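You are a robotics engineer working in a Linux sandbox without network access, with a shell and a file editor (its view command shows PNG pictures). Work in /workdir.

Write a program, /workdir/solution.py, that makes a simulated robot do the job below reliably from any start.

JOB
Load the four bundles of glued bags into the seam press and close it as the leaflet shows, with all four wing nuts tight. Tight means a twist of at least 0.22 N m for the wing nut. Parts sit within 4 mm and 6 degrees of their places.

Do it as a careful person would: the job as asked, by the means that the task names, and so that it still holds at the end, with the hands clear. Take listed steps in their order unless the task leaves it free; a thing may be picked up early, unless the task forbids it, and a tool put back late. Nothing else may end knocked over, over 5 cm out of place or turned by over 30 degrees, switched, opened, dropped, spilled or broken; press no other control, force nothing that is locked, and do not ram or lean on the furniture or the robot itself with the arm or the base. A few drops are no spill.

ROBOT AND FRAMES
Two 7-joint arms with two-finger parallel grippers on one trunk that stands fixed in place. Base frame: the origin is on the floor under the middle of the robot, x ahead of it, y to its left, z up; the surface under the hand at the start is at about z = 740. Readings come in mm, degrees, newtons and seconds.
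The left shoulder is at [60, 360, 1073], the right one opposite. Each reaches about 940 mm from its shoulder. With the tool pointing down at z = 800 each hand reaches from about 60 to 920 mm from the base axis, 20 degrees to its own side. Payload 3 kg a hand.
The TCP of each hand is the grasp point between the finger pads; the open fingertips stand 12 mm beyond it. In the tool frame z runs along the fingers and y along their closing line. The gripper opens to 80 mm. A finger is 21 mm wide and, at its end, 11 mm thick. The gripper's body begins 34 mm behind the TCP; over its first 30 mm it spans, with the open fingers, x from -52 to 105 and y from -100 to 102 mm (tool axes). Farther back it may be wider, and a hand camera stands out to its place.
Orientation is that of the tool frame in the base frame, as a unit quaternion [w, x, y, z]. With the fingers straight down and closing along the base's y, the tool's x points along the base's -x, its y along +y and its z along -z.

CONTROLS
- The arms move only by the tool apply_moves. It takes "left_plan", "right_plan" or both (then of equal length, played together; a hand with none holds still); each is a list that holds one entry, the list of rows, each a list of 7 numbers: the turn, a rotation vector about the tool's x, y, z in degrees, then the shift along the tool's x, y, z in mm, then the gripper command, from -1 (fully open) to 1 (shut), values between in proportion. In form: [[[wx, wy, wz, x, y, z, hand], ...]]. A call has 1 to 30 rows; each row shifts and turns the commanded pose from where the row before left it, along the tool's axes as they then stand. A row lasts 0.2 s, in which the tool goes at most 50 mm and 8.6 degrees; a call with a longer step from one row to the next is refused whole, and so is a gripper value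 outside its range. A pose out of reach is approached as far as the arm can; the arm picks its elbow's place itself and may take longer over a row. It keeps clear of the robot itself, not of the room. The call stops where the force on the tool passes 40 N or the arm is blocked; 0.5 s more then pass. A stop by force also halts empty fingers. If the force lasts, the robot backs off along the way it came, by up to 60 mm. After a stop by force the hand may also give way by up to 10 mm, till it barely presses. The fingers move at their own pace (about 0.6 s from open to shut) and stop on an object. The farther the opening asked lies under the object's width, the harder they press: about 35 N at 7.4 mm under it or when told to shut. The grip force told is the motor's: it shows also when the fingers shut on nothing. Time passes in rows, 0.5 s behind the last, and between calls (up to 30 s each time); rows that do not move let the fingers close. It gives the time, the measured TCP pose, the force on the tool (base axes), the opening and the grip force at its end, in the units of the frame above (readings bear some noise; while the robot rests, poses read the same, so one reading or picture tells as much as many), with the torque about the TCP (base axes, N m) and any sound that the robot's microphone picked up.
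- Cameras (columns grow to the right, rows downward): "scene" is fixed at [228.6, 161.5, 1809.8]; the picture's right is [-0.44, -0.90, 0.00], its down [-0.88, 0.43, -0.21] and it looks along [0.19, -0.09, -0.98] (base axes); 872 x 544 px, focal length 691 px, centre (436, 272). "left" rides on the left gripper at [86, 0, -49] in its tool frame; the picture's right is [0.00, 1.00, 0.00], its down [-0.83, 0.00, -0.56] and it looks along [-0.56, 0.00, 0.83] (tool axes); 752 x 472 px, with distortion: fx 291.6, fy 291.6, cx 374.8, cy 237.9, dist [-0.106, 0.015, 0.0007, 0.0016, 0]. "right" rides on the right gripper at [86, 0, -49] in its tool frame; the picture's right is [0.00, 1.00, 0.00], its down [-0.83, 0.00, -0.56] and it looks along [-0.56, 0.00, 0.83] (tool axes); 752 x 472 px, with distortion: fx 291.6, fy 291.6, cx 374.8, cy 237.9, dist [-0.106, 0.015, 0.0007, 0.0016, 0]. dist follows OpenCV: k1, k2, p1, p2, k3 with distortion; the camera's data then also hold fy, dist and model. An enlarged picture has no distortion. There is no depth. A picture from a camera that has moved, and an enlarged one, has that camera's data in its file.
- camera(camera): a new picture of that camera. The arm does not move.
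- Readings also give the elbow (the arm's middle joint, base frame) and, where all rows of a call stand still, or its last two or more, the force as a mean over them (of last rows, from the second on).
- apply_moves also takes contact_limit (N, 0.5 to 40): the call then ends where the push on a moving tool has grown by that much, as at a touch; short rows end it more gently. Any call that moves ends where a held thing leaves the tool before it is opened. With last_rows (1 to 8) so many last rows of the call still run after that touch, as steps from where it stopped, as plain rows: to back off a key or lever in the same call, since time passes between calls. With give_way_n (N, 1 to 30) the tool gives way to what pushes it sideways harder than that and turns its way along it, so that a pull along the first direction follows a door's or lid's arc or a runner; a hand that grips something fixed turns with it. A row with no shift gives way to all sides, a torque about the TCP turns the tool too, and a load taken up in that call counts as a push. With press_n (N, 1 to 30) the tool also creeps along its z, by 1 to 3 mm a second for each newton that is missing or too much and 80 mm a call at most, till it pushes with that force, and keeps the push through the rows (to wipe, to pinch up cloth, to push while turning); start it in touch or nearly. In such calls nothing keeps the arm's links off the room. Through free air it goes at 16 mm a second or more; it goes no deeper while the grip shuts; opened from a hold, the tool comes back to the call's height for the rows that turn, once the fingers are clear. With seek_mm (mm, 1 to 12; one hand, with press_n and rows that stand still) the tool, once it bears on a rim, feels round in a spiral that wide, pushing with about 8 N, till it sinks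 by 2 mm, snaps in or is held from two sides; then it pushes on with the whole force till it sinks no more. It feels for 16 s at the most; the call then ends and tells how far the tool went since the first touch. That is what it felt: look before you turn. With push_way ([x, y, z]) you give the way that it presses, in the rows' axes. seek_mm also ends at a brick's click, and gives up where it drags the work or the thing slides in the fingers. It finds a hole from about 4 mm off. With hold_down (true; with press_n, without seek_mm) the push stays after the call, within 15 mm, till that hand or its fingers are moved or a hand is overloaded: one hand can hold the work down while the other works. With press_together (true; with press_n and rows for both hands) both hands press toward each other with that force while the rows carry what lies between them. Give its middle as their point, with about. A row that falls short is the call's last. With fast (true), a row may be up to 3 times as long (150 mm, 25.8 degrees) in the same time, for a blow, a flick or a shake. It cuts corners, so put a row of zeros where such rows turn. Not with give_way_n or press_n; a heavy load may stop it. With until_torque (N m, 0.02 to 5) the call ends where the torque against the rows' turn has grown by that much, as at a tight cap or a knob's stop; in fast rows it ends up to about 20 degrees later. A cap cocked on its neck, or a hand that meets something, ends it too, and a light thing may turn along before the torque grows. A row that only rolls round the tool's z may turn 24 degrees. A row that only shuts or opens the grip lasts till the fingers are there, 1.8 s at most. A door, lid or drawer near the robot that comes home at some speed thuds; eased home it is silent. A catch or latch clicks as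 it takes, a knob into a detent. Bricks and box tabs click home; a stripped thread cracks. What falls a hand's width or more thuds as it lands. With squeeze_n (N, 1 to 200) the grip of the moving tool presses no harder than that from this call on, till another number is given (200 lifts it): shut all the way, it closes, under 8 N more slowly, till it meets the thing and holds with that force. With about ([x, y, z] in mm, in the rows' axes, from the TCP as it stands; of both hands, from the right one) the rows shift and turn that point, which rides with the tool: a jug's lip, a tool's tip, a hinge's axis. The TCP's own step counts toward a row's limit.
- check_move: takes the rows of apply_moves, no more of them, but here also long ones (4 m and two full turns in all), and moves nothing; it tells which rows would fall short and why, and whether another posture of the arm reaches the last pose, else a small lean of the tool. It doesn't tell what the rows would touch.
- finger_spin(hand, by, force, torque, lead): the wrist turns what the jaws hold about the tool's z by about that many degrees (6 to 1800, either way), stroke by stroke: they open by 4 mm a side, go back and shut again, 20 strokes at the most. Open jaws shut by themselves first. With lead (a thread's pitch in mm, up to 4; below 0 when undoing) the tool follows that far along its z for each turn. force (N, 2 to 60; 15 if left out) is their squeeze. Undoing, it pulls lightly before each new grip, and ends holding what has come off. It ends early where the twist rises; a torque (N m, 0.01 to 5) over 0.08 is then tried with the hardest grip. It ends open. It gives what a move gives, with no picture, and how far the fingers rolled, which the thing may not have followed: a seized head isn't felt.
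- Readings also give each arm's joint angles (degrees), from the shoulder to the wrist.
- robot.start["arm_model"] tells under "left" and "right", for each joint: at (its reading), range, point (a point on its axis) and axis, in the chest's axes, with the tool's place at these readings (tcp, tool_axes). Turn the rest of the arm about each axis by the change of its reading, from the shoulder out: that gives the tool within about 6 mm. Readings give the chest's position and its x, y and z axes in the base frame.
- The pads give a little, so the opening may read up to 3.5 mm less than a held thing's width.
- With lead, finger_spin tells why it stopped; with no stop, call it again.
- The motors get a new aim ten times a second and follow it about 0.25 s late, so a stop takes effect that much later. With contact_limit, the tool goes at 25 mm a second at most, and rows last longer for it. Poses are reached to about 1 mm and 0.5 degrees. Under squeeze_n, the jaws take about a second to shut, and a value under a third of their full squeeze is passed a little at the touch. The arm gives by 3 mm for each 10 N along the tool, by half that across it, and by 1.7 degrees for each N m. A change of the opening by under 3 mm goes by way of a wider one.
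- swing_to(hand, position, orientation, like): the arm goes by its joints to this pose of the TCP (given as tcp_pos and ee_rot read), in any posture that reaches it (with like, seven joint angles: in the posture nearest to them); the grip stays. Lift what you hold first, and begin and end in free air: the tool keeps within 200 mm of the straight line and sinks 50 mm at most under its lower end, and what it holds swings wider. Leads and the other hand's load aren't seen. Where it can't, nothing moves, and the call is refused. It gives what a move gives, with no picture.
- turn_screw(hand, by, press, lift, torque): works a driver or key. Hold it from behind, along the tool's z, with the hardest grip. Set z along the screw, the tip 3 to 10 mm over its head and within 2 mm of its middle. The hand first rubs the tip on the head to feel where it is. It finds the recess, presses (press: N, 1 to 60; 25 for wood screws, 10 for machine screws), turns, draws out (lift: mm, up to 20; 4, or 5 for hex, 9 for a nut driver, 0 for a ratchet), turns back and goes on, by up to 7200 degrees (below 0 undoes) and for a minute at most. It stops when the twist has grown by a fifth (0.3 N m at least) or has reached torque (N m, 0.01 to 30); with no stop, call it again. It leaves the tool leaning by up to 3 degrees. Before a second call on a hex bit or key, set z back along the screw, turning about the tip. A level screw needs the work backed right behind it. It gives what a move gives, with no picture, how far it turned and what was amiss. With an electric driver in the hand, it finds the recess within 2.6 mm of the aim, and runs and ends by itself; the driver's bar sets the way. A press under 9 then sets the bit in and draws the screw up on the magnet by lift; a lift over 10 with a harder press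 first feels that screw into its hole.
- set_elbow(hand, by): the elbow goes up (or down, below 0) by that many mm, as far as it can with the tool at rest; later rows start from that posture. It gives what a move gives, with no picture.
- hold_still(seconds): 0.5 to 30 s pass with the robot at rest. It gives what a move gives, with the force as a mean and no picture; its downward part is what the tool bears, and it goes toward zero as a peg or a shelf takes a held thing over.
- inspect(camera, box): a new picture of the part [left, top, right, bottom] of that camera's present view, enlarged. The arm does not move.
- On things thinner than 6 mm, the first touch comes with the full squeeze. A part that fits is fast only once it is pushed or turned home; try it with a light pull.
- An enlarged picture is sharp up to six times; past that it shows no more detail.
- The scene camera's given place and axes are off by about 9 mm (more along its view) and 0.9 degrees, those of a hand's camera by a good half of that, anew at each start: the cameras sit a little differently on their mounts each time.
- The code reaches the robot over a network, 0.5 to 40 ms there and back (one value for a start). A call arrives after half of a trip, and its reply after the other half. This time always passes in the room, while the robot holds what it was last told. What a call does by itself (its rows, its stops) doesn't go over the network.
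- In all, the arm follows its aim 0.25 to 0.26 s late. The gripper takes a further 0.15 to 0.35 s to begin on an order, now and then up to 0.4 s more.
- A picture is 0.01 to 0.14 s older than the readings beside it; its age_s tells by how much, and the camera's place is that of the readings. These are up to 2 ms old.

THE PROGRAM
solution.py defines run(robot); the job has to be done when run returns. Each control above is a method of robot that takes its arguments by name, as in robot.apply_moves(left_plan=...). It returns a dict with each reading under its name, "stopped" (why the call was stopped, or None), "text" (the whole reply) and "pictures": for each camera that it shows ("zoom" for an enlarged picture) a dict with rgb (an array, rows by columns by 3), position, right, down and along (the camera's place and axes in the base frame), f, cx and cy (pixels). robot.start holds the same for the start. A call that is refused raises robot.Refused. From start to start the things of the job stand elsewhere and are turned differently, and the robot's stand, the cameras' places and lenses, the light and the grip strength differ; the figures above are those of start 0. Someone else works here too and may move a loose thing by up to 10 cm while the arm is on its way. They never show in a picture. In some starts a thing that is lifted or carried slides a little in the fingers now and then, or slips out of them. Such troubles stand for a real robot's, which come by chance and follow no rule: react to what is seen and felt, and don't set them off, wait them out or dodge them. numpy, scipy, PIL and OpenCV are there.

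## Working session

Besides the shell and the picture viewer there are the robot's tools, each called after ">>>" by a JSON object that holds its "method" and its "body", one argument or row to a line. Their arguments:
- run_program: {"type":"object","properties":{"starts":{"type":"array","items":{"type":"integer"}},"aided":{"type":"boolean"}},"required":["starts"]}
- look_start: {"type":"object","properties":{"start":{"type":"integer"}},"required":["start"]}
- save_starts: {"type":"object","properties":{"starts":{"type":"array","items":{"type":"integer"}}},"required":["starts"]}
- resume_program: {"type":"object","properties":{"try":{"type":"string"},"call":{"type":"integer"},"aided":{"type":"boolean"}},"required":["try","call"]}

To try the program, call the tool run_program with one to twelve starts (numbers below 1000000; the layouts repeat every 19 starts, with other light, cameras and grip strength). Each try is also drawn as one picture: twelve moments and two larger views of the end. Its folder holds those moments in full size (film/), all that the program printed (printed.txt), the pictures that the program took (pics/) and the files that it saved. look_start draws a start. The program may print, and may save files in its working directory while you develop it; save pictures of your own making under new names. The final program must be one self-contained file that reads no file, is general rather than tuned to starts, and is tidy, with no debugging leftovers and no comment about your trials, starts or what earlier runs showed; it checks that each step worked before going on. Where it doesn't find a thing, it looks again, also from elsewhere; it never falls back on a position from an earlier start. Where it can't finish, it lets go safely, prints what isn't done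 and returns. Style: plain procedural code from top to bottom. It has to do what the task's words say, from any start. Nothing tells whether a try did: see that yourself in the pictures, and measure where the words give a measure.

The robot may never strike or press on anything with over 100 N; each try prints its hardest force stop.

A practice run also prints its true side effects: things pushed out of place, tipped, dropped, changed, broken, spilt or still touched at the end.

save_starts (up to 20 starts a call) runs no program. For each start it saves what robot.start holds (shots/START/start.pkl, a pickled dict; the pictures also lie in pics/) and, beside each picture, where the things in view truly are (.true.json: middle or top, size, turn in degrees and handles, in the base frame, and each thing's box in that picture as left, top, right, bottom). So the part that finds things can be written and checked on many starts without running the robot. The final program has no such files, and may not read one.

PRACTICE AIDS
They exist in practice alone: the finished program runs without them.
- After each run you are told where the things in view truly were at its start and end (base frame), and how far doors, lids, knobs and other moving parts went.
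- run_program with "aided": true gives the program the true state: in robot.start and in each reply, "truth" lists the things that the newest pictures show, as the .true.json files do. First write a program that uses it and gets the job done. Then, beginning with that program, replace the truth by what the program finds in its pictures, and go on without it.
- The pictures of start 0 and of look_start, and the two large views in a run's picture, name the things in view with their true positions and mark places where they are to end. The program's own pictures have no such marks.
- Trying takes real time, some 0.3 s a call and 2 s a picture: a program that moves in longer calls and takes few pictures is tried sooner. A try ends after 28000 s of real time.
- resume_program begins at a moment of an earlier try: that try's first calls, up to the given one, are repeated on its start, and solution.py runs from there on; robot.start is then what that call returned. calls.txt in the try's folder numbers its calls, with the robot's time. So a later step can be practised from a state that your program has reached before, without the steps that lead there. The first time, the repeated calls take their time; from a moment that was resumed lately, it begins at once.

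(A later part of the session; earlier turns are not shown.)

```bash
cd /workdir/dev; sed -n 1,330p p5_job.py
```

```text
# ---------------------------------------------------------------- picking and placing

CARRY = 135
PITCH, THREAD_TOP, NUT_SEAT = 1.25, 106.3, 99
SWING = 112
# The grips on a nut that is on its stud: width between the fingers, height of the fingertips, turn of the hand.
ACROSS_TIPS, ON_HUB = (42, 9, 90), (16.6, 4, 0)
CLEAR_OF_WINGS = 52
HOPS = [(0, 0)] + [(r * np.cos(a), r * np.sin(a)) for r, n in ((1, 6), (2, 12)) for a in np.arange(n) * 2 * np.pi / n]


class Setback(Exception):
    """A step went wrong in a way that a new look and another try may mend."""


def refit(pic, thing, sigma, more=(), but=None):
    """The pose of a thing in a picture, where the other things and more shapes may hide parts of it."""
    sigma = np.array(sigma, float)
    if thing['name'] == 'washer':
        sigma[5] = .01
    pose, quality = fit_well(pic, SHAPE[thing['name']], thing['pose'], sigma, covers(but or thing) + list(more))
    log('    fit', pic['hand'], thing['name'], untwist(inv(thing['pose']) @ pose), quality)  # DEV
    return pose, quality


def hand_shape(hand):
    return [(HAND + finger_shape(reading(hand, 'opening')), tool(hand))]


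def close_look(hand, part):
    return look(hand, middle(part['name'], part['pose']), 170) if part['name'] in SMALL else look(hand)


def back(G, distance):
    return G @ frame((0, 0, -distance))


def refresh_press(pic):
    pose, quality = fit_press(pic, [3, 3, 1, .2, .2, 1])
    if quality > .75 and in_view(pic, put(bed()['pose'], surface('bed'))).mean() > .5:
        move_press(bed(), pose)


def refresh_neighbours(pic, part):
    """Measure anew the press and the loose things round a part, so that the gaps between them are known."""
    for thing in [bed()] + loose_parts():
        points = put(thing['pose'], surface(thing['name']))
        distance = np.linalg.norm(points[:, :2] - part['pose'][:2, 3], axis=1).min()
        if thing is bed() and distance < 130:
            refresh_press(pic)
        elif thing is not part and distance < 70:
            pose, quality = refit(pic, thing, [3, 3, 1, .2, .2, 1])
            if quality > .75 and in_view(pic, points).mean() > .5:
                thing['pose'] = lying(pose)


def sight(hand, part, sigma, pic=None):
    pose, quality = refit(pic or close_look(hand, part), part, sigma)
    if quality < .62:
        state['refuted'].append(part['pose'])
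        raise Setback('is not where it was seen')
    part['pose'] = lying(pose)


def hover(way):
    hand, G = way['hand'], back(grip_pose(way), 120)
    park(OTHER[hand], G[:2, 3])
    rise(hand)
    swing(hand, up(G, 80))
    state['grip'][hand] = 1 - way['opening'] / 40
    go(hand, G)


def close_in(way):
    """Bring the open fingers down round a part, guided by the hand's camera."""
    hand, part = way['hand'], way['part']
    blocked = glide(hand, back(grip_pose(way), 26), pace=.12, limit=8)
    if not blocked:
        sight(hand, part, [1, 1, 1, 1, 1, 1] if toppled(part) else [1.3, 1.3, .6, .1, .1, 1])
        G = grip_pose(way)
        blocked = glide(hand, back(G, 21), G, pace=.08, limit=6) and (inv(tool(hand)) @ G)[2, 3] > 2.5
    if blocked:
        log('  blocked', untwist(inv(tool(hand)) @ grip_pose(way)), ft(hand))  # DEV
        state['blocked'].append(grip_pose(way))
        raise Setback('could not be reached: the hand touched something')
    if toppled(part) and part['name'] == 'wing nut':
        glide(hand, up(tool(hand), -2.5), pace=.01, limit=1.5)
        log('  ground', tool(hand)[2, 3] - grip_pose(way)[2, 3], ft(hand))  # DEV


def reach(way):
    """Put the open fingers round a loose part; tells whether there was room for the hand."""
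    hand, part = way['hand'], way['part']
    log('FETCH', part['name'], hand, part['pose'][:3, 3], 'rel', way['rel'][:3, 3], wrist(hand, grip_pose(way)), lean_of(way['rel']), 'open', way['opening'], 'cost', way['cost'])  # DEV
    hover(way)
    pic = look(hand)
    refresh_neighbours(pic, part)
    sight(hand, part, [4, 4, 4, 2, 2, 2] if toppled(part) else [4, 4, 1.5, .3, .3, 3], None if part['name'] in SMALL else pic)
    gap = room(grip_pose(way), way['width'], obstacles(state['things'], part['pose'], part))
    log('  gap', gap)  # DEV
    if gap < ROOM - 1:
        state['blocked'].append(grip_pose(way))
        return False
    state['grip'][hand] = 1 - (way['width'] + np.clip(gap, ROOM, 10)) / 40
    close_in(way)
    return True


def grip(way):
    opening = open_to(way['hand'], 0)
    log('  opening', opening, ft(way['hand']))  # DEV
    if not way['width'] - 4 < opening < way['width'] + 2:
        raise Setback('was not gripped')
    way.update(held=inv(grip_pose(way)) @ way['part']['pose'], origin=tool(way['hand']), ground=footing(way['part']))


def fetch(way):
    """Grip a part and lift it; tells whether there was room for the hand."""
    hand, part = way['hand'], way['part']
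    if not reach(way):
        return False
    grip(way)
    out = back(tool(hand), 25)
    carry(way, out, up(out, max(TABLE + CARRY - part['pose'][2, 3] - 22, 40)))
    return True


def holding(way):
    return 'origin' in way and state['grip'][way['hand']] > .9 and reading(way['hand'], 'opening') > way['width'] - 4


def check_hold(way):
    way['part']['pose'] = tool(way['hand']) @ way['held']
    if not holding(way):
        raise Setback('slipped out of the fingers')


def carry(way, *goals):
    stopped = go(way['hand'], *goals, pace=.6)['stopped']
    check_hold(way)
    if stopped:
        raise Setback('met something on its way')


def measure_hold(way, pic=None):
    """See how the part sits between the fingers."""
    part = way['part']
    check_hold(way)
    pic = pic or close_look(way['hand'], part)
    across = np.abs(way['held'][1, :3]) if part['name'] != 'washer' else np.zeros(3)
    sigma = np.r_[2 - 1.6 * across, .5 + 1.5 * across] if part['name'] != 'washer' else np.array([1.5, 1.5, 2, 1.5, 1.5, .01])
    pose, quality = max((fit_well(pic, SHAPE[part['name']], part['pose'], sigma * [1, 1, 1, k, k, k]) for k in (.5, 3)), key=lambda pair: pair[1])
    log('    in hand', untwist(inv(part['pose']) @ pose), quality)  # DEV
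    if quality < .55:
        raise Setback('has shifted in the fingers')
    way['held'], part['pose'] = inv(pic['tool']) @ pose, pose


def lower(way, depth, limit=4, **options):
    """Lower a held part that far, or till a second touch confirms the first; gives the way that is left."""
    hand = way['hand']
    z = tool(hand)[2, 3] - depth
    for _ in range(2):
        touched = glide(hand, up(tool(hand), z - tool(hand)[2, 3]), pace=.07, limit=limit, **options)
        check_hold(way)
        if not touched:
            break
    log('  left', tool(hand)[2, 3] - z)  # DEV
    return tool(hand)[2, 3] - z


def over(way, place, height):
    """The tool's pose that holds the part over a place in the press, its underside that high above the bed's."""
    return bed()['pose'] @ up(place, height - place[2, 3]) @ way['spin'] @ inv(way['held'])


def let_go(way, gap=5):
    hand = way['hand']
    state['grip'][hand] = 1 - (way['width'] + gap) / 40
    glide(hand, back(tool(hand), 1))
    open_to(hand, way['width'] + gap)
    glide(hand, back(tool(hand), 30), pace=.2)


def set_down(way, G):
    """Take a held part to the table, where the tool's pose G puts it; the hand travels upright."""
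    hand, high = way['hand'], max(TABLE + CARRY + 25, tool(way['hand'])[2, 3])
    ends = [up(T, high - T[2, 3]) for T in (tool(hand), back(G, 25))]
    upright = [tool_at(T[:3, 3], tool_yaw(hand, T)) for T in ends]
    carry(way, ends[0], *upright, ends[1], up(back(G, 25), 4), back(up(G, 8), 8))
    lower(way, 22)
    let_go(way)


def shift(way):
    """Take a part to another spot on the table, and look how a toppled one has come to lie."""
    part, was_toppled = way['part'], toppled(way['part'])
    log('SHIFT to', way['goal'][:3, 3], lean_of(way['goal']), 'part lean', np.degrees(np.arccos((way['goal'] @ way['held'])[2, 2])))  # DEV
    if fetch(way):
        set_down(way, way['goal'])
        part['pose'] = flat(np.r_[part['pose'][:2, 3], TABLE], yaw_of(part['pose']))
        if was_toppled:
            survey()


def seat(way, place, **options):
    """Lower a part onto what lies under its place, and let go."""
    check_hold(way)
    if lower(way, way['part']['pose'][2, 3] - bed()['pose'][2, 3] - place[2, 3] + 5, **options) > 9.5:
        raise Setback('does not go down to its place')
    let_go(way)


def lay_bundle(way, place):
    hand = way['hand']
    carry(way, over(way, place, CARRY))
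    carry(way, over(way, place, place[2, 3] + 28))
    pic = look(hand)
    measure_hold(way, pic)
    under = top_board()
    pose, quality = refit(pic, under, [2, 2, 1, .1, .1, .4])
    if quality < .6:
        raise Setback('was not put in: the press is not where it was seen')
    move_press(under, pose)
    glide(hand, over(way, place, place[2, 3] + 20), pace=.1)
    seat(way, place)


def thread_on(way, place, hop):
    """Lower a part onto its studs, trying a little to each side where it meets their tops."""
    hand = way['hand']
    glide(hand, over(way, place, STUD_TOP + 4), pace=.15)
    top, last = tool(hand)[2, 3] - 4, np.zeros(2)
    for offset in hop * np.array(HOPS):
        if (offset != last).any():
            glide(hand, shifted(tool(hand), np.r_[offset - last, 3]), pace=.1)
        last = offset
        touched = glide(hand, up(tool(hand), top - 8 - tool(hand)[2, 3]), pace=.04, limit=3)
        log('  hop', offset, touched, tool(hand)[2, 3] - top, ft(hand))  # DEV
        check_hold(way)
        if not touched or tool(hand)[2, 3] < top - 4:
            return seat(way, place, limit=5, give_way=2)
    raise Setback('does not go onto the studs')


def lay_board(way, place):
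    """The other hand's camera, which stays at rest, sees first the press and then the board held over it."""
    hand, part = way['hand'], way['part']
    pic = look(OTHER[hand], put(bed()['pose'], [0, 0, 55]), 380)
    seen_bed, bed_quality = fit_press(pic, [3, 3, 1, .2, .2, .5], hand_shape(hand))
    carry(way, over(way, place, CARRY))
    measure_hold(way)
    carry(way, over(way, place, STUD_TOP + 12))
    pic = look(OTHER[hand], put(bed()['pose'], [0, 0, STUD_TOP + 15]), 340)
    seen_part, part_quality = refit(pic, part, [3, 3, 1, .3, .3, .5], hand_shape(hand))
    if min(bed_quality, part_quality) < .7:
        raise Setback('was not put in: the press is not where it was seen')
    move_press(bed(), level(part['pose']) @ inv(level(seen_part)) @ level(seen_bed))
    thread_on(way, place, 1.6)


def lay_bar(way, place):
    hand = way['hand']
    outward = 35 * np.sign(place[0, 3]) * bed()['pose'][:3, 0]
    carry(way, shifted(over(way, place, CARRY), outward))
    carry(way, shifted(over(way, place, STUD_TOP + 15), outward))
    pic = look(hand)
    measure_hold(way, pic)
    studs = [piece for b in (-1, 1) for piece in stud(place[0, 3], STUD_Y * b, place[2, 3])]
    pose, quality = fit(pic, studs, bed()['pose'], [2, 2, 1, .1, .1, .3], covers(bed()))
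    log('    studs', untwist(inv(bed()['pose']) @ pose), quality)  # DEV
    if quality < .55:
        raise Setback('was not put in: the studs are not where they were seen')
    move_press(bed(), pose)
    glide(hand, over(way, place, STUD_TOP + 8), pace=.2)
    thread_on(way, place, 1.5)


def aim_at_stud(way, place):
    """Bring a washer or nut close over its stud, guided by a picture that shows both."""
    hand, part = way['hand'], way['part']
    measure_hold(way)
    carry(way, over(way, place, CARRY + 15))
    pose, press_quality = fit_press(look(hand), [3, 3, 1, .1, .1, .5])
    if press_quality > .7:
        move_press(bed(), pose)
    glide(hand, over(way, place, STUD_TOP + 15), pace=.2)
    check_hold(way)
    foot = bed()['pose'] @ flat((*place[:2, 3], 0), 0)
    pic = look(hand, put(foot, [0, 0, STUD_TOP + 5]), 130)
    measure_hold(way, pic)
    seen, quality = fit_well(pic, stud(0, 0, place[2, 3] + 1), foot, [2, 2, 1, .03, .03, .01], [(SHAPE[part['name']], part['pose'])])
    log('    stud', tool(hand)[:3, :3].T @ (seen - foot)[:3, 3], quality)  # DEV
    if quality > .58:
        move_press(bed(), shifted(bed()['pose'], put(seen, [0, 0, STUD_TOP]) - put(foot, [0, 0, STUD_TOP])))
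    elif press_quality < .7:
        raise Setback('was not put in: the stud is not where it was seen')
    glide(hand, over(way, place, STUD_TOP + 4), pace=.15)


def seek(way):
    """Feel round for the stud, and push the part onto it."""
    play(way['hand'], [np.zeros(6)] * 5, press_n=8, seek_mm=4)
    check_hold(way)


def lay_washer(way, place):
    hand = way['hand']
    aim_at_stud(way, place)
    top = tool(hand)[2, 3] - 4
    if glide(hand, up(tool(hand), -12), pace=.04, limit=3):
        log('  touch', tool(hand)[2, 3] - top)  # DEV
        seek(way)
    if tool(hand)[2, 3] > top - 5:
        raise Setback('does not go onto its stud')
    seat(way, place, limit=5, give_way=2)


def roll(hand, degrees, step, axis=(0, 0, 1), **options):
    """Turn the tool clockwise, as seen from above, in rows of that many degrees.

    Gives how far it turned, and whether it was stopped.
    """
    n, before = int(abs(degrees) / step) + 1, wrist(hand, tool(hand))
    reply = play(hand, [np.r_[np.multiply(axis, degrees / n), 0, 0, 0]] * n + [np.zeros(6)] * 2, **options)
    return before - wrist(hand, tool(hand)), bool(reply['stopped'])
```

```bash
cd /workdir/dev; sed -n 331,620p p5_job.py
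```

```text
def face(way, kind):
    """Choose, of the two grips of that kind on a nut, the one that leaves the wrist a long turn."""
    width, tip, spin = kind
    rels = [flat((0, 0, 0), spin + half) @ tool_at((0, 0, tip + TIP), 0) for half in (0, 180)]
    way.update(width=width, opening=width + 10, rel=min(rels, key=lambda rel: abs(wrist(way['hand'], way['part']['pose'] @ rel) - 25)))


def screw(way, most, step, torque):
    """With the open fingers round a nut, turn it down in half turns; gives the angle at which the twist rose, if it did."""
    hand, nut = way['hand'], way['part']
    start, turned = nut['pose'], 0
    while True:
        opening = open_to(hand, 0)
        if not way['width'] - 4 < opening < way['width'] + 7:
            raise Setback('was not gripped')
        angle, stopped = roll(hand, min(wrist(hand, tool(hand)) + SWING, most - turned), step, until_torque=torque, give_way_n=30)
        turned += angle
        nut['pose'] = up(start, -turned / 360 * PITCH) @ flat((0, 0, 0), -turned)
        off = (grip_pose(way) - tool(hand))[:3, 3]
        log('  stroke', off, turned, stopped, ft(hand), opening, reading(hand, 'opening'))  # DEV
        if stopped or turned > most - 20:
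            let_go(way, CLEAR_OF_WINGS - way['width'])
            return turned if stopped else None
        open_to(hand, CLEAR_OF_WINGS)
        play(hand, [np.r_[0, 0, 0, .7 * off @ tool(hand)[:3, :3]]] + [[0, 0, -22.5, 0, 0, 0]] * 8 + [np.zeros(6)] * 2, give_way_n=30)


def over_washer(nut):
    return nut['pose'][2, 3] - bed()['pose'][2, 3] - NUT_SEAT


def run_down(way):
    """Spin a nut that has just taken the thread down to a little over its washer, so that the boards stay level."""
    hand, nut = way['hand'], way['part']
    open_to(hand, CLEAR_OF_WINGS)
    face(way, ACROSS_TIPS)
    glide(hand, grip_pose(way), pace=1)
    screw(way, (over_washer(nut) - .5) / PITCH * 360, 23, .15)


def start_thread(way):
    """Turn a nut on the top of its stud, and try with a light pull whether the thread has taken."""
    hand, nut = way['hand'], way['part']
    seek(way)
    turning = dict(axis=-way['held'][:3, 2], about=way['held'][:3, 3].tolist())
    angle, jammed = roll(hand, wrist(hand, tool(hand)) + SWING, 8, press_n=4, until_torque=.15, **turning)
    check_hold(way)
    pose = level(nut['pose'])
    log('  turned', angle, over_washer(nut), ft(hand))  # DEV
    if jammed:
        roll(hand, -angle - 10, 8, give_way_n=30, **turning)
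        raise Setback('went onto its stud crooked')
    if pose[2, 3] > bed()['pose'][2, 3] + STUD_TOP + 1 or not glide(hand, up(tool(hand), 6), pace=.03, limit=7):
        raise Setback('did not take the thread')
    pose[2, 3] = bed()['pose'][2, 3] + THREAD_TOP - angle / 360 * PITCH
    nut.update(pose=pose, loaded=True)
    attempt(run_down, dict(part=nut, hand=hand))


def lay_nut(way, place):
    hand = way['hand']
    way['spin'] = way['spin'] @ flat((0, 0, 0), SWING - wrist(hand, over(way, place, STUD_TOP)))
    aim_at_stud(way, place)
    top = tool(hand)[2, 3] - 4  # DEV
    if not glide(hand, up(tool(hand), -12), pace=.03, limit=3):
        raise Setback('missed its stud')
    log('  touch', tool(hand)[2, 3] - top, ft(hand))  # DEV
    start_thread(way)


def sits(name, pose, place):
    """Whether a part in that pose lies flat at a place in the press; one that is down on its studs can't be far off."""
    off = inv(bed()['pose'] @ place) @ pose
    askew = 0 if name in SMALL else abs(nearest(yaw_of(off), 0, 180))
    return (np.linalg.norm(off[:2, 3]) < (3.6 if name == 'bundle' else 8) and abs(off[2, 3]) < 3.6
            and lean_of(off) < (1.2 if name in STACK else 5) and askew < 4)


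def check_seat(hand, part, place):
    """Look from above whether a part lies at its place."""
    name, before, under = part['name'], part['pose'], top_board()
    go(hand, up(tool(hand), max(TABLE + place[2, 3] + 80, TABLE + 165) - tool(hand)[2, 3]))
    part['pose'] = bed()['pose'] @ place
    pic = close_look(hand, part)
    if name == 'bundle':
        pose, quality = refit(pic, under, [2, 2, 1, .1, .1, .5])
        if quality > .7:
            move_press(under, pose)
    pose, quality = refit(pic, part, [2, 2, 2, 1, 1, 1])
    part['loaded'] = quality > .6 and sits(name, pose, place)
    part['pose'] = bed()['pose'] @ place if part['loaded'] else pose if quality > .6 else before
    if part['loaded'] and is_board(part):
        refresh_press(pic)
    return part['loaded']


def put_back(way):
    """Set a held part down where it was taken or, if that was not on the table, on a free spot."""
    hand, part = way['hand'], way['part']
    if glide(hand, up(tool(hand), max(TABLE + CARRY - part['pose'][2, 3], 1)), pace=.1, limit=15, give_way=4):
        raise Setback('is stuck')
    free = None if on_table(way['ground']) else way_to_shift(settable([way]), state['things'], easy_to_take)
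    set_down(way, free['goal'] if free else way['origin'])


def recover(way, trouble):
    """Put back what the hand still holds, and look at everything anew."""
    hand, part = way['hand'], way['part']
    print(f"The {part['name']} {trouble}; looking again.")
    state['setbacks'] = state.get('setbacks', 0) + 1  # DEV
    if holding(way):
        try:
            put_back(way)
        except Setback:
            pass
    open_to(hand, max(way['width'] + 5, reading(hand, 'opening')))
    go(hand, back(tool(hand), 30), pace=.4)
    if state['setbacks'] > MAX_SETBACKS: raise KeyboardInterrupt  # DEV
    part['lost'] = not part['loaded']
    survey()


def attempt(action, way, *arguments):
    try:
        return action(way, *arguments)
    except Setback as trouble:
        recover(way, trouble)
        return False


def easy_to_take(part, things, most=3):
    """Whether a part can be picked with ease from among these things when its turn comes."""
    if part['name'] not in STACK:
        things = [thing for thing in things if thing['name'] not in STACK]
        things += [dict(name=name, pose=bed()['pose'] @ place) for name, place, _ in STEPS if name in STACK]
    return any(way['cost'] < most for way in ways_to_pick(part, things))


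def move_aside(parts, works=easy_to_take):
    """Take the first of these parts that a hand can get at to a better spot; tells whether there was one."""
    for part in parts:
        way = way_to_better(part, state['things'], works)
        if way:
            attempt(shift, way)
            return True
    return False


def clear_round_press():
    """Move aside the small parts that the hands could not get at once the press stands loaded."""
    for _ in range(12):
        if not move_aside(part for part in loose_parts() if part['name'] not in STACK and not easy_to_take(part, state['things'], 6)):
            break


def choose_first_pocket():
    """Turn the bed's frame so that the first bundle goes in on the side away from the nearest clamp bar."""
    sides = [(inv(bed()['pose']) @ part['pose'])[1, 3] for part in loose_parts() if part['name'] == 'clamp bar']
    if min(sides, key=abs, default=0) > 0:
        bed()['pose'] = bed()['pose'] @ flat((0, 0, 0), 180)


def loose_parts():
    return [thing for thing in known() if not thing['loaded'] and thing['name'] != 'leaflet']


def put_in(way, place, lay):
    hand, part = way['hand'], way['part']
    if apart(part['pose'], bed()['pose'] @ place) < 6:
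        if part['name'] == 'wing nut' and lean_of(part['pose']) < 10 and reach(way):
            grip(way)
            start_thread(way)
            return True
        hover(way)
        if check_seat(hand, part, place @ way['spin']):
            return True
    if not fetch(way):
        return False
    lay(way, place)
    if not part['loaded'] and not check_seat(hand, part, place @ way['spin']):
        raise Setback('does not lie at its place')
    return True


def load(name, place, lay):
    """Put a part of that kind at a place in the press; parts that have fallen onto something are seen to first."""
    def best_way(parts, things, most=20):
        ways = [way_to_load(part, bed()['pose'] @ place, things) for part in parts if part['name'] == name]
        return min((way for way in ways if way and way['cost'] < most), key=lambda way: way['cost'], default=None)

    for tries in range(14):
        astray = [part for part in loose_parts() if not on_table(footing(part))] if tries < 8 else []
        way = best_way(astray, state['things'])
        if not way and move_aside(astray):
            continue
        way = way or best_way(loose_parts(), state['things'])
        if way:
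            if attempt(put_in, way, place, lay):
                return True
        elif not move_aside([part for part in loose_parts() if part['name'] == name], lambda moved, others: best_way([moved], others, 8)):
            survey()
    return False


# ---------------------------------------------------------------- tightening

TIGHT = .4
# How far the fingers turn on a nut's hub before they bear on its wings, and a little more.
PLAY, LITTLE = 30, 12


def tighten(way):
    """Turn a nut with its wings borne by the fingers; tells whether it held against the twist at once."""
    hand, nut = way['hand'], way['part']
    face(way, ON_HUB)
    log('TIGHTEN', hand, nut['pose'][:3, 3], wrist(hand, grip_pose(way)))  # DEV
    hover(way)
    refresh_press(look(hand))
    pic, p = close_look(hand, nut), nut['pose'][:3, 3]
    poses = guesses(pic, around(p, 7), .6, 'wing nut', [resting('wing nut', p[2])], 2) + [nut['pose']]
    pose, quality = max((refit(pic, dict(nut, pose=pose), [1.5, 1.5, .7, .3, .3, 4], but=nut) for pose in poses), key=lambda pair: pair[1])
    if quality < .62:
        raise Setback('is not seen on its stud')
    nut['pose'] = level(pose)
    face(way, ON_HUB)
    go(hand, back(grip_pose(way), 70))
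    close_in(way)
    turned = screw(way, 400, 1.5, TIGHT)
    nut['pose'] = nut['pose'] @ flat((0, 0, 0), PLAY)
    return turned is not None and turned < PLAY + LITTLE and over_washer(nut) < 3.5


def tighten_all(nuts):
    """Tighten the nuts crosswise, round after round, till none of them gives any more; gives those that still do."""
    for rounds in range(8):
        checkpoint(16 + rounds)  # DEV
        loose = []
        for nut in nuts:
            hand = min(SIDE, key=lambda hand: abs(radius(hand, nut['pose'][:3, 3]) - 530))
            if not attempt(tighten, dict(part=nut, hand=hand)):
                loose.append(nut)
        if not loose:
            break
    return loose


STACK = ('bundle', 'middle board', 'top board')
STEPS = ([('bundle', flat((0, POCKET_Y * side, 24), 0), lay_bundle) for side in (1, -1)]
         + [('middle board', flat((0, 0, 42), 0), lay_board)]
         + [('bundle', flat((0, POCKET_Y * side, 48), 0), lay_bundle) for side in (1, -1)]
         + [('top board', flat((0, 0, 66), 0), lay_board)]
         + [('clamp bar', flat((STUD_X * end, 0, 78), 90), lay_bar) for end in (1, -1)]
         + [('washer', flat((STUD_X * a, STUD_Y * b, 90), 0), lay_washer) for a, b in CORNERS]
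         + [('wing nut', flat((STUD_X * a, STUD_Y * b, NUT_SEAT), 0), lay_nut) for a, b in CORNERS])


def main():
    if not state['things']:
        if not get_ready():
            return print('Not done: the press was not found')
        choose_first_pocket()
    for k, (name, place, lay) in enumerate(STEPS):
        if k < state.get('step', 0): continue  # DEV
        checkpoint(k)  # DEV
        if k < 3:
            clear_round_press()
        if not load(name, place, lay):
            print('Not done:', name)
            return
    nuts = [min((thing for thing in known() if thing['name'] == name), key=lambda thing: apart(thing['pose'], bed()['pose'] @ place))
            for name, place, _ in STEPS[-4:]]
    print('loose', len(tighten_all(nuts)))
    for hand in SIDE:
        park(hand)


def run(robot):
    begin(robot)
    restore()  # DEV
    try:
        main()
    except KeyboardInterrupt:  # DEV
        print('ABORT')  # DEV
    finally:
        dump()
```

>>> {"method": "resume_program", "body": {
  "try": "034_start39",
  "call": 326
}}

```text
start 39: the program ran to its end; ended at 1782 s after 849 calls; force stops 1, the hardest at 40 N; side effects: none; picture: runs/040_start39/film.png
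truly, at the start (base frame, mm): press bed middle [396.0, 135.0, 794.0], turned 91.0 degrees; glued sleeve bundle middle [315.0, -221.0, 749.0], turned -95.0 degrees; glued sleeve bundle middle [406.0, -205.0, 749.0], turned -88.0 degrees; thin middle board middle [342.0, 435.0, 748.0], turned -96.0 degrees; glued sleeve bundle middle [495.0, -222.0, 749.0], turned -82.0 degrees; glued sleeve bundle middle [597.0, -249.0, 749.0], turned 98.0 degrees; green top board middle [532.0, 479.0, 756.0], turned -96.0 degrees; clamp bar middle [521.0, 96.0, 746.0], turned 3.0 degrees; clamp bar middle [602.0, -28.0, 746.0], turned 23.0 degrees; thick washer middle [567.0, 150.0, 744.0], turned -84.0 degrees; thick washer middle [656.0, 310.0, 744.0], turned -162.0 degrees; thick washer middle [522.0, -72.0, 744.0], turned -158.0 degrees; thick washer middle [663.0, 203.0, 744.0], turned 26.0 degrees; wing nut middle [603.0, 206.0, 751.0], turned 166.0 degrees; wing nut middle [718.0, -197.0, 751.0], turned 59.0 degrees; wing nut middle [585.0, 105.0, 751.0], turned 2.0 degrees
truly, at the end (base frame, mm): press bed middle [396.0, 135.0, 794.0], turned 91.0 degrees; thin middle board middle [396.0, 135.0, 790.0], turned -89.0 degrees; glued sleeve bundle middle [358.0, 134.0, 797.0], turned -89.0 degrees; green top board middle [396.0, 134.0, 822.0], turned -89.0 degrees; clamp bar middle [397.0, 35.0, 824.0], turned 91.0 degrees; clamp bar middle [394.0, 235.0, 824.0], turned 91.0 degrees; thick washer middle [567.0, 150.0, 744.0], turned -84.0 degrees; thick washer middle [656.0, 310.0, 744.0], turned -162.0 degrees; thick washer middle [491.0, -140.0, 744.0], turned 130.0 degrees; thick washer middle [663.0, 203.0, 744.0], turned 26.0 degrees; wing nut middle [603.0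, 206.0, 751.0], turned 166.0 degrees; wing nut middle [681.0, -203.0, 751.0], turned 60.0 degrees; wing nut middle [516.0, 384.0, 751.0], turned 171.0 degrees; wing nut middle [361.0, -220.0, 751.0], turned -104.0 degrees
>> dropped 250 wing nut  [ 337. -259.  752.] lean 120 roll 1 call 381
>> moved True 20 wing nut  [ 359. -209.  748.] lean 89 roll -17 call 436
>> moved True 4 wing nut  [ 378. -190.  740.] lean 0 roll 0 call 470
>> dropped 152 washer  [ 517. -271.  740.] lean 0 roll 0 call 515
>> dropped 199 wing nut  [ 316. -203.  754.] lean 119 roll -2 call 567
>> moved True 25 wing nut  [ 332. -216.  749.] lean 90 roll -18 call 623
>> moved True 3 wing nut  [ 360. -220.  740.] lean 0 roll 0 call 656
>> dropped 159 washer  [ 508. -129.  751.] lean 90 roll 0 call 693
>> moved True 4 washer  [ 491. -141.  741.] lean 0 roll 0 call 724
>> dropped 137 wing nut  [ 535. -285.  754.] lean 119 roll 2 call 778
>> moved True 20 wing nut  [ 532. -269.  753.] lean 119 roll 1 call 837
>> moved True 16 wing nut  [ 519. -262.  748.] lean 91 roll -16 call 888
>> moved True 21 wing nut  [ 511. -254.  747.] lean 89 roll -17 call 944
>> moved True 4 wing nut  [ 502. -247.  739.] lean 0 roll 0 call 981
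>> dropped 129 wing nut  [538. 378. 751.] lean 120 roll -1 call 1020
>> moved True 6 wing nut  [537. 371. 752.] lean 120 roll -1 call 1058
>> moved True 14 wing nut  [536. 370. 752.] lean 120 roll 0 call 1100
>> moved True 10 wing nut  [526. 365. 747.] lean 90 roll -18 call 1139
>> moved True 4 wing nut  [519. 382. 739.] lean 0 roll 0 call 1175
real 1417 MB 202 cpu 243
```

```bash
cd /workdir/runs/040_start39; grep -E ">>|SHIFT|ground|opening|looking|blocked|\* " log.txt | cut -c1-190 | head -90; cd /workdir/dev; export OMP_NUM_THREADS=1; (time python tplan.py) > /tmp/tplan.txt 2>&1; tail -50 /tmp/tplan.txt | cut -c1-200
```

```text
[339 554s]   opening 40.3 [-0.2   0.3  -0.2  -0.01  0.02  0.  ]
>> dropped 250 wing nut  [ 337. -259.  752.] lean 120 roll 1 call 381
[381 606s] SHIFT to [ 373.16 -204.24  755.56] 20.65 part lean 87.0
[392 627s]     * apply_moves ['stopped in row 7 (left hand): touch']
[392 627s]   ground 0.05 [-0.6   1.1   0.1  -0.02 -0.02  0.03]
[393 628s]   opening 40.4 [ 0.1  -0.3   0.    0.    0.03  0.01]
[396 638s]     * apply_moves ['stopped in row 8 (left hand): touch']
[397 640s]     * apply_moves ['stopped in row 3 (left hand): touch']
>> moved True 20 wing nut  [ 359. -209.  748.] lean 89 roll -17 call 436
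[436 680s] SHIFT to [ 370.59 -193.26  758.08] 45.29 part lean 32.0
[447 700s]     * apply_moves ['stopped in row 3 (left hand): touch']
[447 700s]   ground -1.04 [-0.4   0.    0.3  -0.04  0.    0.01]
[448 702s]   opening 38.8 [-0.4  -0.3  -0.8   0.   -0.03  0.01]
[453 721s]     * apply_moves ['stopped in row 8 (left hand): touch']
[454 722s]     * apply_moves ['stopped in row 3 (left hand): touch']
>> moved True 4 wing nut  [ 378. -190.  740.] lean 0 roll 0 call 470
[481 764s]   opening 20.7 [ 0.   -0.8   1.   -0.02 -0.01  0.  ]
>> dropped 152 washer  [ 517. -271.  740.] lean 0 roll 0 call 515
[526 829s]   opening 40.3 [ 0.    0.1   0.1   0.01 -0.04 -0.02]
>> dropped 199 wing nut  [ 316. -203.  754.] lean 119 roll -2 call 567
[567 881s] SHIFT to [ 326.04 -204.97  755.66] 19.6 part lean 87.0
[578 902s]     * apply_moves ['stopped in row 6 (left hand): touch']
[578 902s]   ground -0.32 [-0.4   0.5   0.1   0.01 -0.02  0.02]
[579 904s]   opening 40.5 [-0.7   0.   -0.3   0.    0.01  0.01]
[583 918s]     * apply_moves ['stopped in row 8 (left hand): touch']
[584 919s]     * apply_moves ['stopped in row 3 (left hand): touch']
>> moved True 25 wing nut  [ 332. -216.  749.] lean 90 roll -18 call 623
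[623 962s] SHIFT to [ 352.56 -219.13  758.08] 45.55 part lean 32.0
[634 981s]     * apply_moves ['stopped in row 3 (left hand): touch']
[634 981s]   ground -0.63 [-0.2  -0.1  -0.2  -0.01  0.   -0.01]
[635 983s]   opening 39.3 [-0.1   0.2   0.4  -0.01 -0.02  0.  ]
[639 996s]     * apply_moves ['stopped in row 9 (left hand): touch']
[640 997s]     * apply_moves ['stopped in row 2 (left hand): touch']
>> moved True 3 wing nut  [ 360. -220.  740.] lean 0 roll 0 call 656
[667 1037s]   opening 19.5 [ 0.6   0.7  -0.1  -0.02 -0.04  0.02]
>> dropped 159 washer  [ 508. -129.  751.] lean 90 roll 0 call 693
[693 1068s] SHIFT to [ 493.48 -133.78  753.27] 46.31 part lean 32.0
[704 1091s]   opening 19.3 [-0.1   0.3  -0.4  -0.02 -0.02 -0.03]
[708 1102s]     * apply_moves ['stopped in row 7 (left hand): touch']
[709 1104s]     * apply_moves ['stopped in row 3 (left hand): touch']
>> moved True 4 washer  [ 491. -141.  741.] lean 0 roll 0 call 724
[735 1143s]   opening 40.6 [ 0.   -0.4   0.1   0.03 -0.01 -0.03]
>> dropped 137 wing nut  [ 535. -285.  754.] lean 119 roll 2 call 778
[778 1196s] SHIFT to [ 540. -260.  753.] 0.0 part lean 119.46
[788 1216s]     * apply_moves ['stopped in row 14 (right hand): touch']
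[789 1217s]     * apply_moves ['stopped in row 4 (right hand): touch']
[789 1217s]   ground -0.22 [-0.6  -0.4   0.9   0.01  0.01  0.02]
[790 1218s]   opening 40.5 [-0.5   0.3   0.4   0.01  0.    0.  ]
[793 1226s]     * apply_moves ['stopped in row 8 (right hand): touch']
[794 1227s]     * apply_moves ['stopped in row 3 (right hand): touch']
>> moved True 20 wing nut  [ 532. -269.  753.] lean 119 roll 1 call 837
[837 1272s] SHIFT to [ 532.09 -260.95  755.53] 20.28 part lean 87.0
[846 1291s]     * apply_moves ['stopped in row 7 (left hand): touch']
[846 1291s]   ground -2.47 [ 0.1  -0.1   1.1  -0.02  0.   -0.02]
[847 1293s]   opening 40.5 [ 0.7   0.1  -0.4   0.01  0.03  0.02]
[851 1305s]     * apply_moves ['stopped in row 9 (left hand): touch']
[852 1306s]     * apply_moves ['stopped in row 3 (left hand): touch']
>> moved True 16 wing nut  [ 519. -262.  748.] lean 91 roll -16 call 888
[888 1344s] SHIFT to [ 520. -260.  753.] 0.0 part lean 91.21
[899 1367s]     * apply_moves ['stopped in row 6 (right hand): touch']
[899 1367s]   ground -0.35 [ 1.3   0.2   0.7   0.   -0.02  0.  ]
[900 1369s]   opening 39.2 [-0.3   0.5  -0.7   0.   -0.01 -0.04]
[903 1379s]     * apply_moves ['stopped in row 9 (right hand): the force on the tool passed its limit at 40 N (the readings are from after the stop); the commanded pose is now the measured o
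[904 1380s]     * apply_moves ['stopped in row 4 (right hand): touch']
>> moved True 21 wing nut  [ 511. -254.  747.] lean 89 roll -17 call 944
[944 1427s] SHIFT to [ 510.61 -251.72  758.07] 45.03 part lean 32.0
[955 1448s]     * apply_moves ['stopped in row 4 (right hand): touch']
[955 1448s]   ground -2.12 [-0.9   0.3  -0.5  -0.01 -0.05  0.  ]
[956 1450s]   opening 39.4 [-0.9   0.5  -0.4   0.01  0.03  0.05]
[960 1461s]     * apply_moves ['stopped in row 7 (right hand): touch']
[961 1462s]     * apply_moves ['stopped in row 3 (right hand): touch']
>> moved True 4 wing nut  [ 502. -247.  739.] lean 0 roll 0 call 981
[992 1507s]   opening 40.5 [ 0.5   0.2  -0.2  -0.03  0.05  0.  ]
>> dropped 129 wing nut  [538. 378. 751.] lean 120 roll -1 call 1020
[1020 1547s] SHIFT to [540. 380. 753.] 0.0 part lean 120.49
[1031 1568s]     * apply_moves ['stopped in row 5 (left hand): touch']
[1031 1568s]   ground -1.61 [-0.1   0.6  -0.2   0.02 -0.02  0.03]
[1032 1569s]   opening 40.6 [ 0.1  -1.2  -0.6   0.    0.02 -0.01]
[1035 1579s]     * apply_moves ['stopped in row 9 (left hand): touch']
[1036 1580s]     * apply_moves ['stopped in row 3 (left hand): touch']
>> moved True 6 wing nut  [537. 371. 752.] lean 120 roll -1 call 1058
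[1058 1599s] SHIFT to [535.47 373.34 755.72] 20.65 part lean 87.0
[1069 1622s]     * apply_moves ['stopped in row 6 (left hand): touch']
[1069 1622s]   ground -2.01 [-1.3   1.1   0.8   0.01  0.   -0.03]
[1070 1624s]   opening 41.0 [ 0.5   0.7   0.4   0.01 -0.03 -0.02]
[1073 1634s]     * apply_moves ['stopped in row 8 (left hand): touch']
[1074 1635s]     * apply_moves ['stopped in row 2 (left hand): touch']
>> moved True 14 wing nut  [536. 370. 752.] lean 120 roll 0 call 1100
[1100 1662s] SHIFT to [535.42 373.3  755.69] 20.94 part lean 87.0
[1111 1685s]     * apply_moves ['stopped in row 5 (left hand): touch']
0 4.8 [washer [289, -89] -> [540, -40] l c0 g10 t0] [wing nut [269, 88] -> [480, 260] l c1.8 g10 t0] [clamp bar [513, 90] -> [560, -160] l c9.8 g3.5 t0]
1 2.3 [clamp bar [521, 96] -> [320, -40] r c6.6 g4.5 t0]
2 5.4 [clamp bar [452, 39] -> [500, -100] l c3.2 g6.6 t12] [washer [216, 158] -> [520, 160] r c3.6 g7 t12] [washer [317, -127] -> [480, -40] l c4.2 g7 t24] [washer [377, -116] -> [520, -160] l c3.6 g6
3 4.9 [clamp bar [562, -18] -> [580, -20] l c0 g10 t0] [washer [266, -42] -> [380, -220] r c2.9 g5.7 t0] [clamp bar [500, 36] -> [420, -320] r c10.7 g3.5 t0]
4 4.0 [clamp bar [522, 85] -> [520, 160] l c4.5 g9.5 t12] [clamp bar [568, -10] -> [580, -20] l c0 g10 t0] [washer [267, -28] -> [340, -200] r c0.2 g10 t0] [wing nut [503, -77] -> [540, -120] l c3.1 g
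5 4.4 [washer [217, 17] -> [320, -180] l c1.6 g9.1 t12] [clamp bar [495, 62] -> [600, -180] l c1.5 g10 t0]
6 4.3 [clamp bar [514, -31] -> [420, -220] r c1.7 g7.3 t0] [clamp bar [563, -58] -> [560, -40] r c4.1 g10 t12]
7 4.3 [clamp bar [514, -67] -> [640, 60] l c0 g10 t0] [washer [263, -91] -> [320, 140] l c1.5 g7.6 t0]
8 3.5 [clamp bar [513, -10] -> [580, 0] l c9.8 g3.5 t0] [clamp bar [278, -67] -> [620, -180] r c9.8 g3.5 t0] [washer [276, 98] -> [540, 120] r c3.6 g7.9 t24]
9 2.0 [clamp bar [515, -57] -> [660, -120] r c0.6 g10 t0]
10 3.8 [clamp bar [523, 0] -> [680, -40] l c0.2 g9 t0] [clamp bar [569, -36] -> [680, -120] r c0.3 g10 t0] [washer [271, 118] -> [540, 120] l c1.3 g10 t0] washer:l6
11 2.5 [clamp bar [551, 127] -> [660, -80] r c0 g10 t0] [washer [538, 276] -> [580, 220] l c0.5 g9 t0]
12 6.1 [clamp bar [622, 134] -> [640, 140] l c0.4 g8.4 t0] [washer [335, 95] -> [540, 240] r c3.2 g10 t24] [clamp bar [567, 94] -> [380, -200] l c2.7 g9.4 t0]
13 2.8 [clamp bar [477, 15] -> [620, -60] r c8.3 g5.7 t24] [washer [326, 127] -> [320, 140] l c0 g10 t0]
14 3.5 [clamp bar [514, 17] -> [640, -120] r c1.7 g8.1 t0] [washer [270, 107] -> [500, 240] r c3.8 g7.5 t24] [washer [453, -129] -> [460, -140] r c0 g10 t0] washer:r6
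15 3.2 [clamp bar [520, -50] -> [520, -80] l c2 g10 t12] [washer [328, -122] -> [560, -200] r c0 g10 t0] [washer [416, -124] -> [580, -120] r c0 g10 t0]
16 3.9 [clamp bar [493, 75] -> [640, -80] l c9.8 g3.5 t0] [washer [429, -152] -> [420, -180] r c0.5 g8.1 t0] [washer [506, -88] -> [520, -80] l c0.1 g10 t0]
17 3.9 [clamp bar [464, -42] -> [520, -100] r c0.2 g9 t0] [washer [433, 115] -> [440, 120] r c0.1 g10 t0] [clamp bar [411, -25] -> [440, -160] l c11 g3.5 t0]
18 5.2 [washer [526, -145] -> [440, -200] r c1.8 g8.9 t12] [wing nut [371, 138] -> [620, -100] l c1.4 g10 t12] [clamp bar [517, -6] -> [420, -320] r c0 g10 t0]

real	1m18.964s
user	1m14.461s
sys	0m0.926s
```

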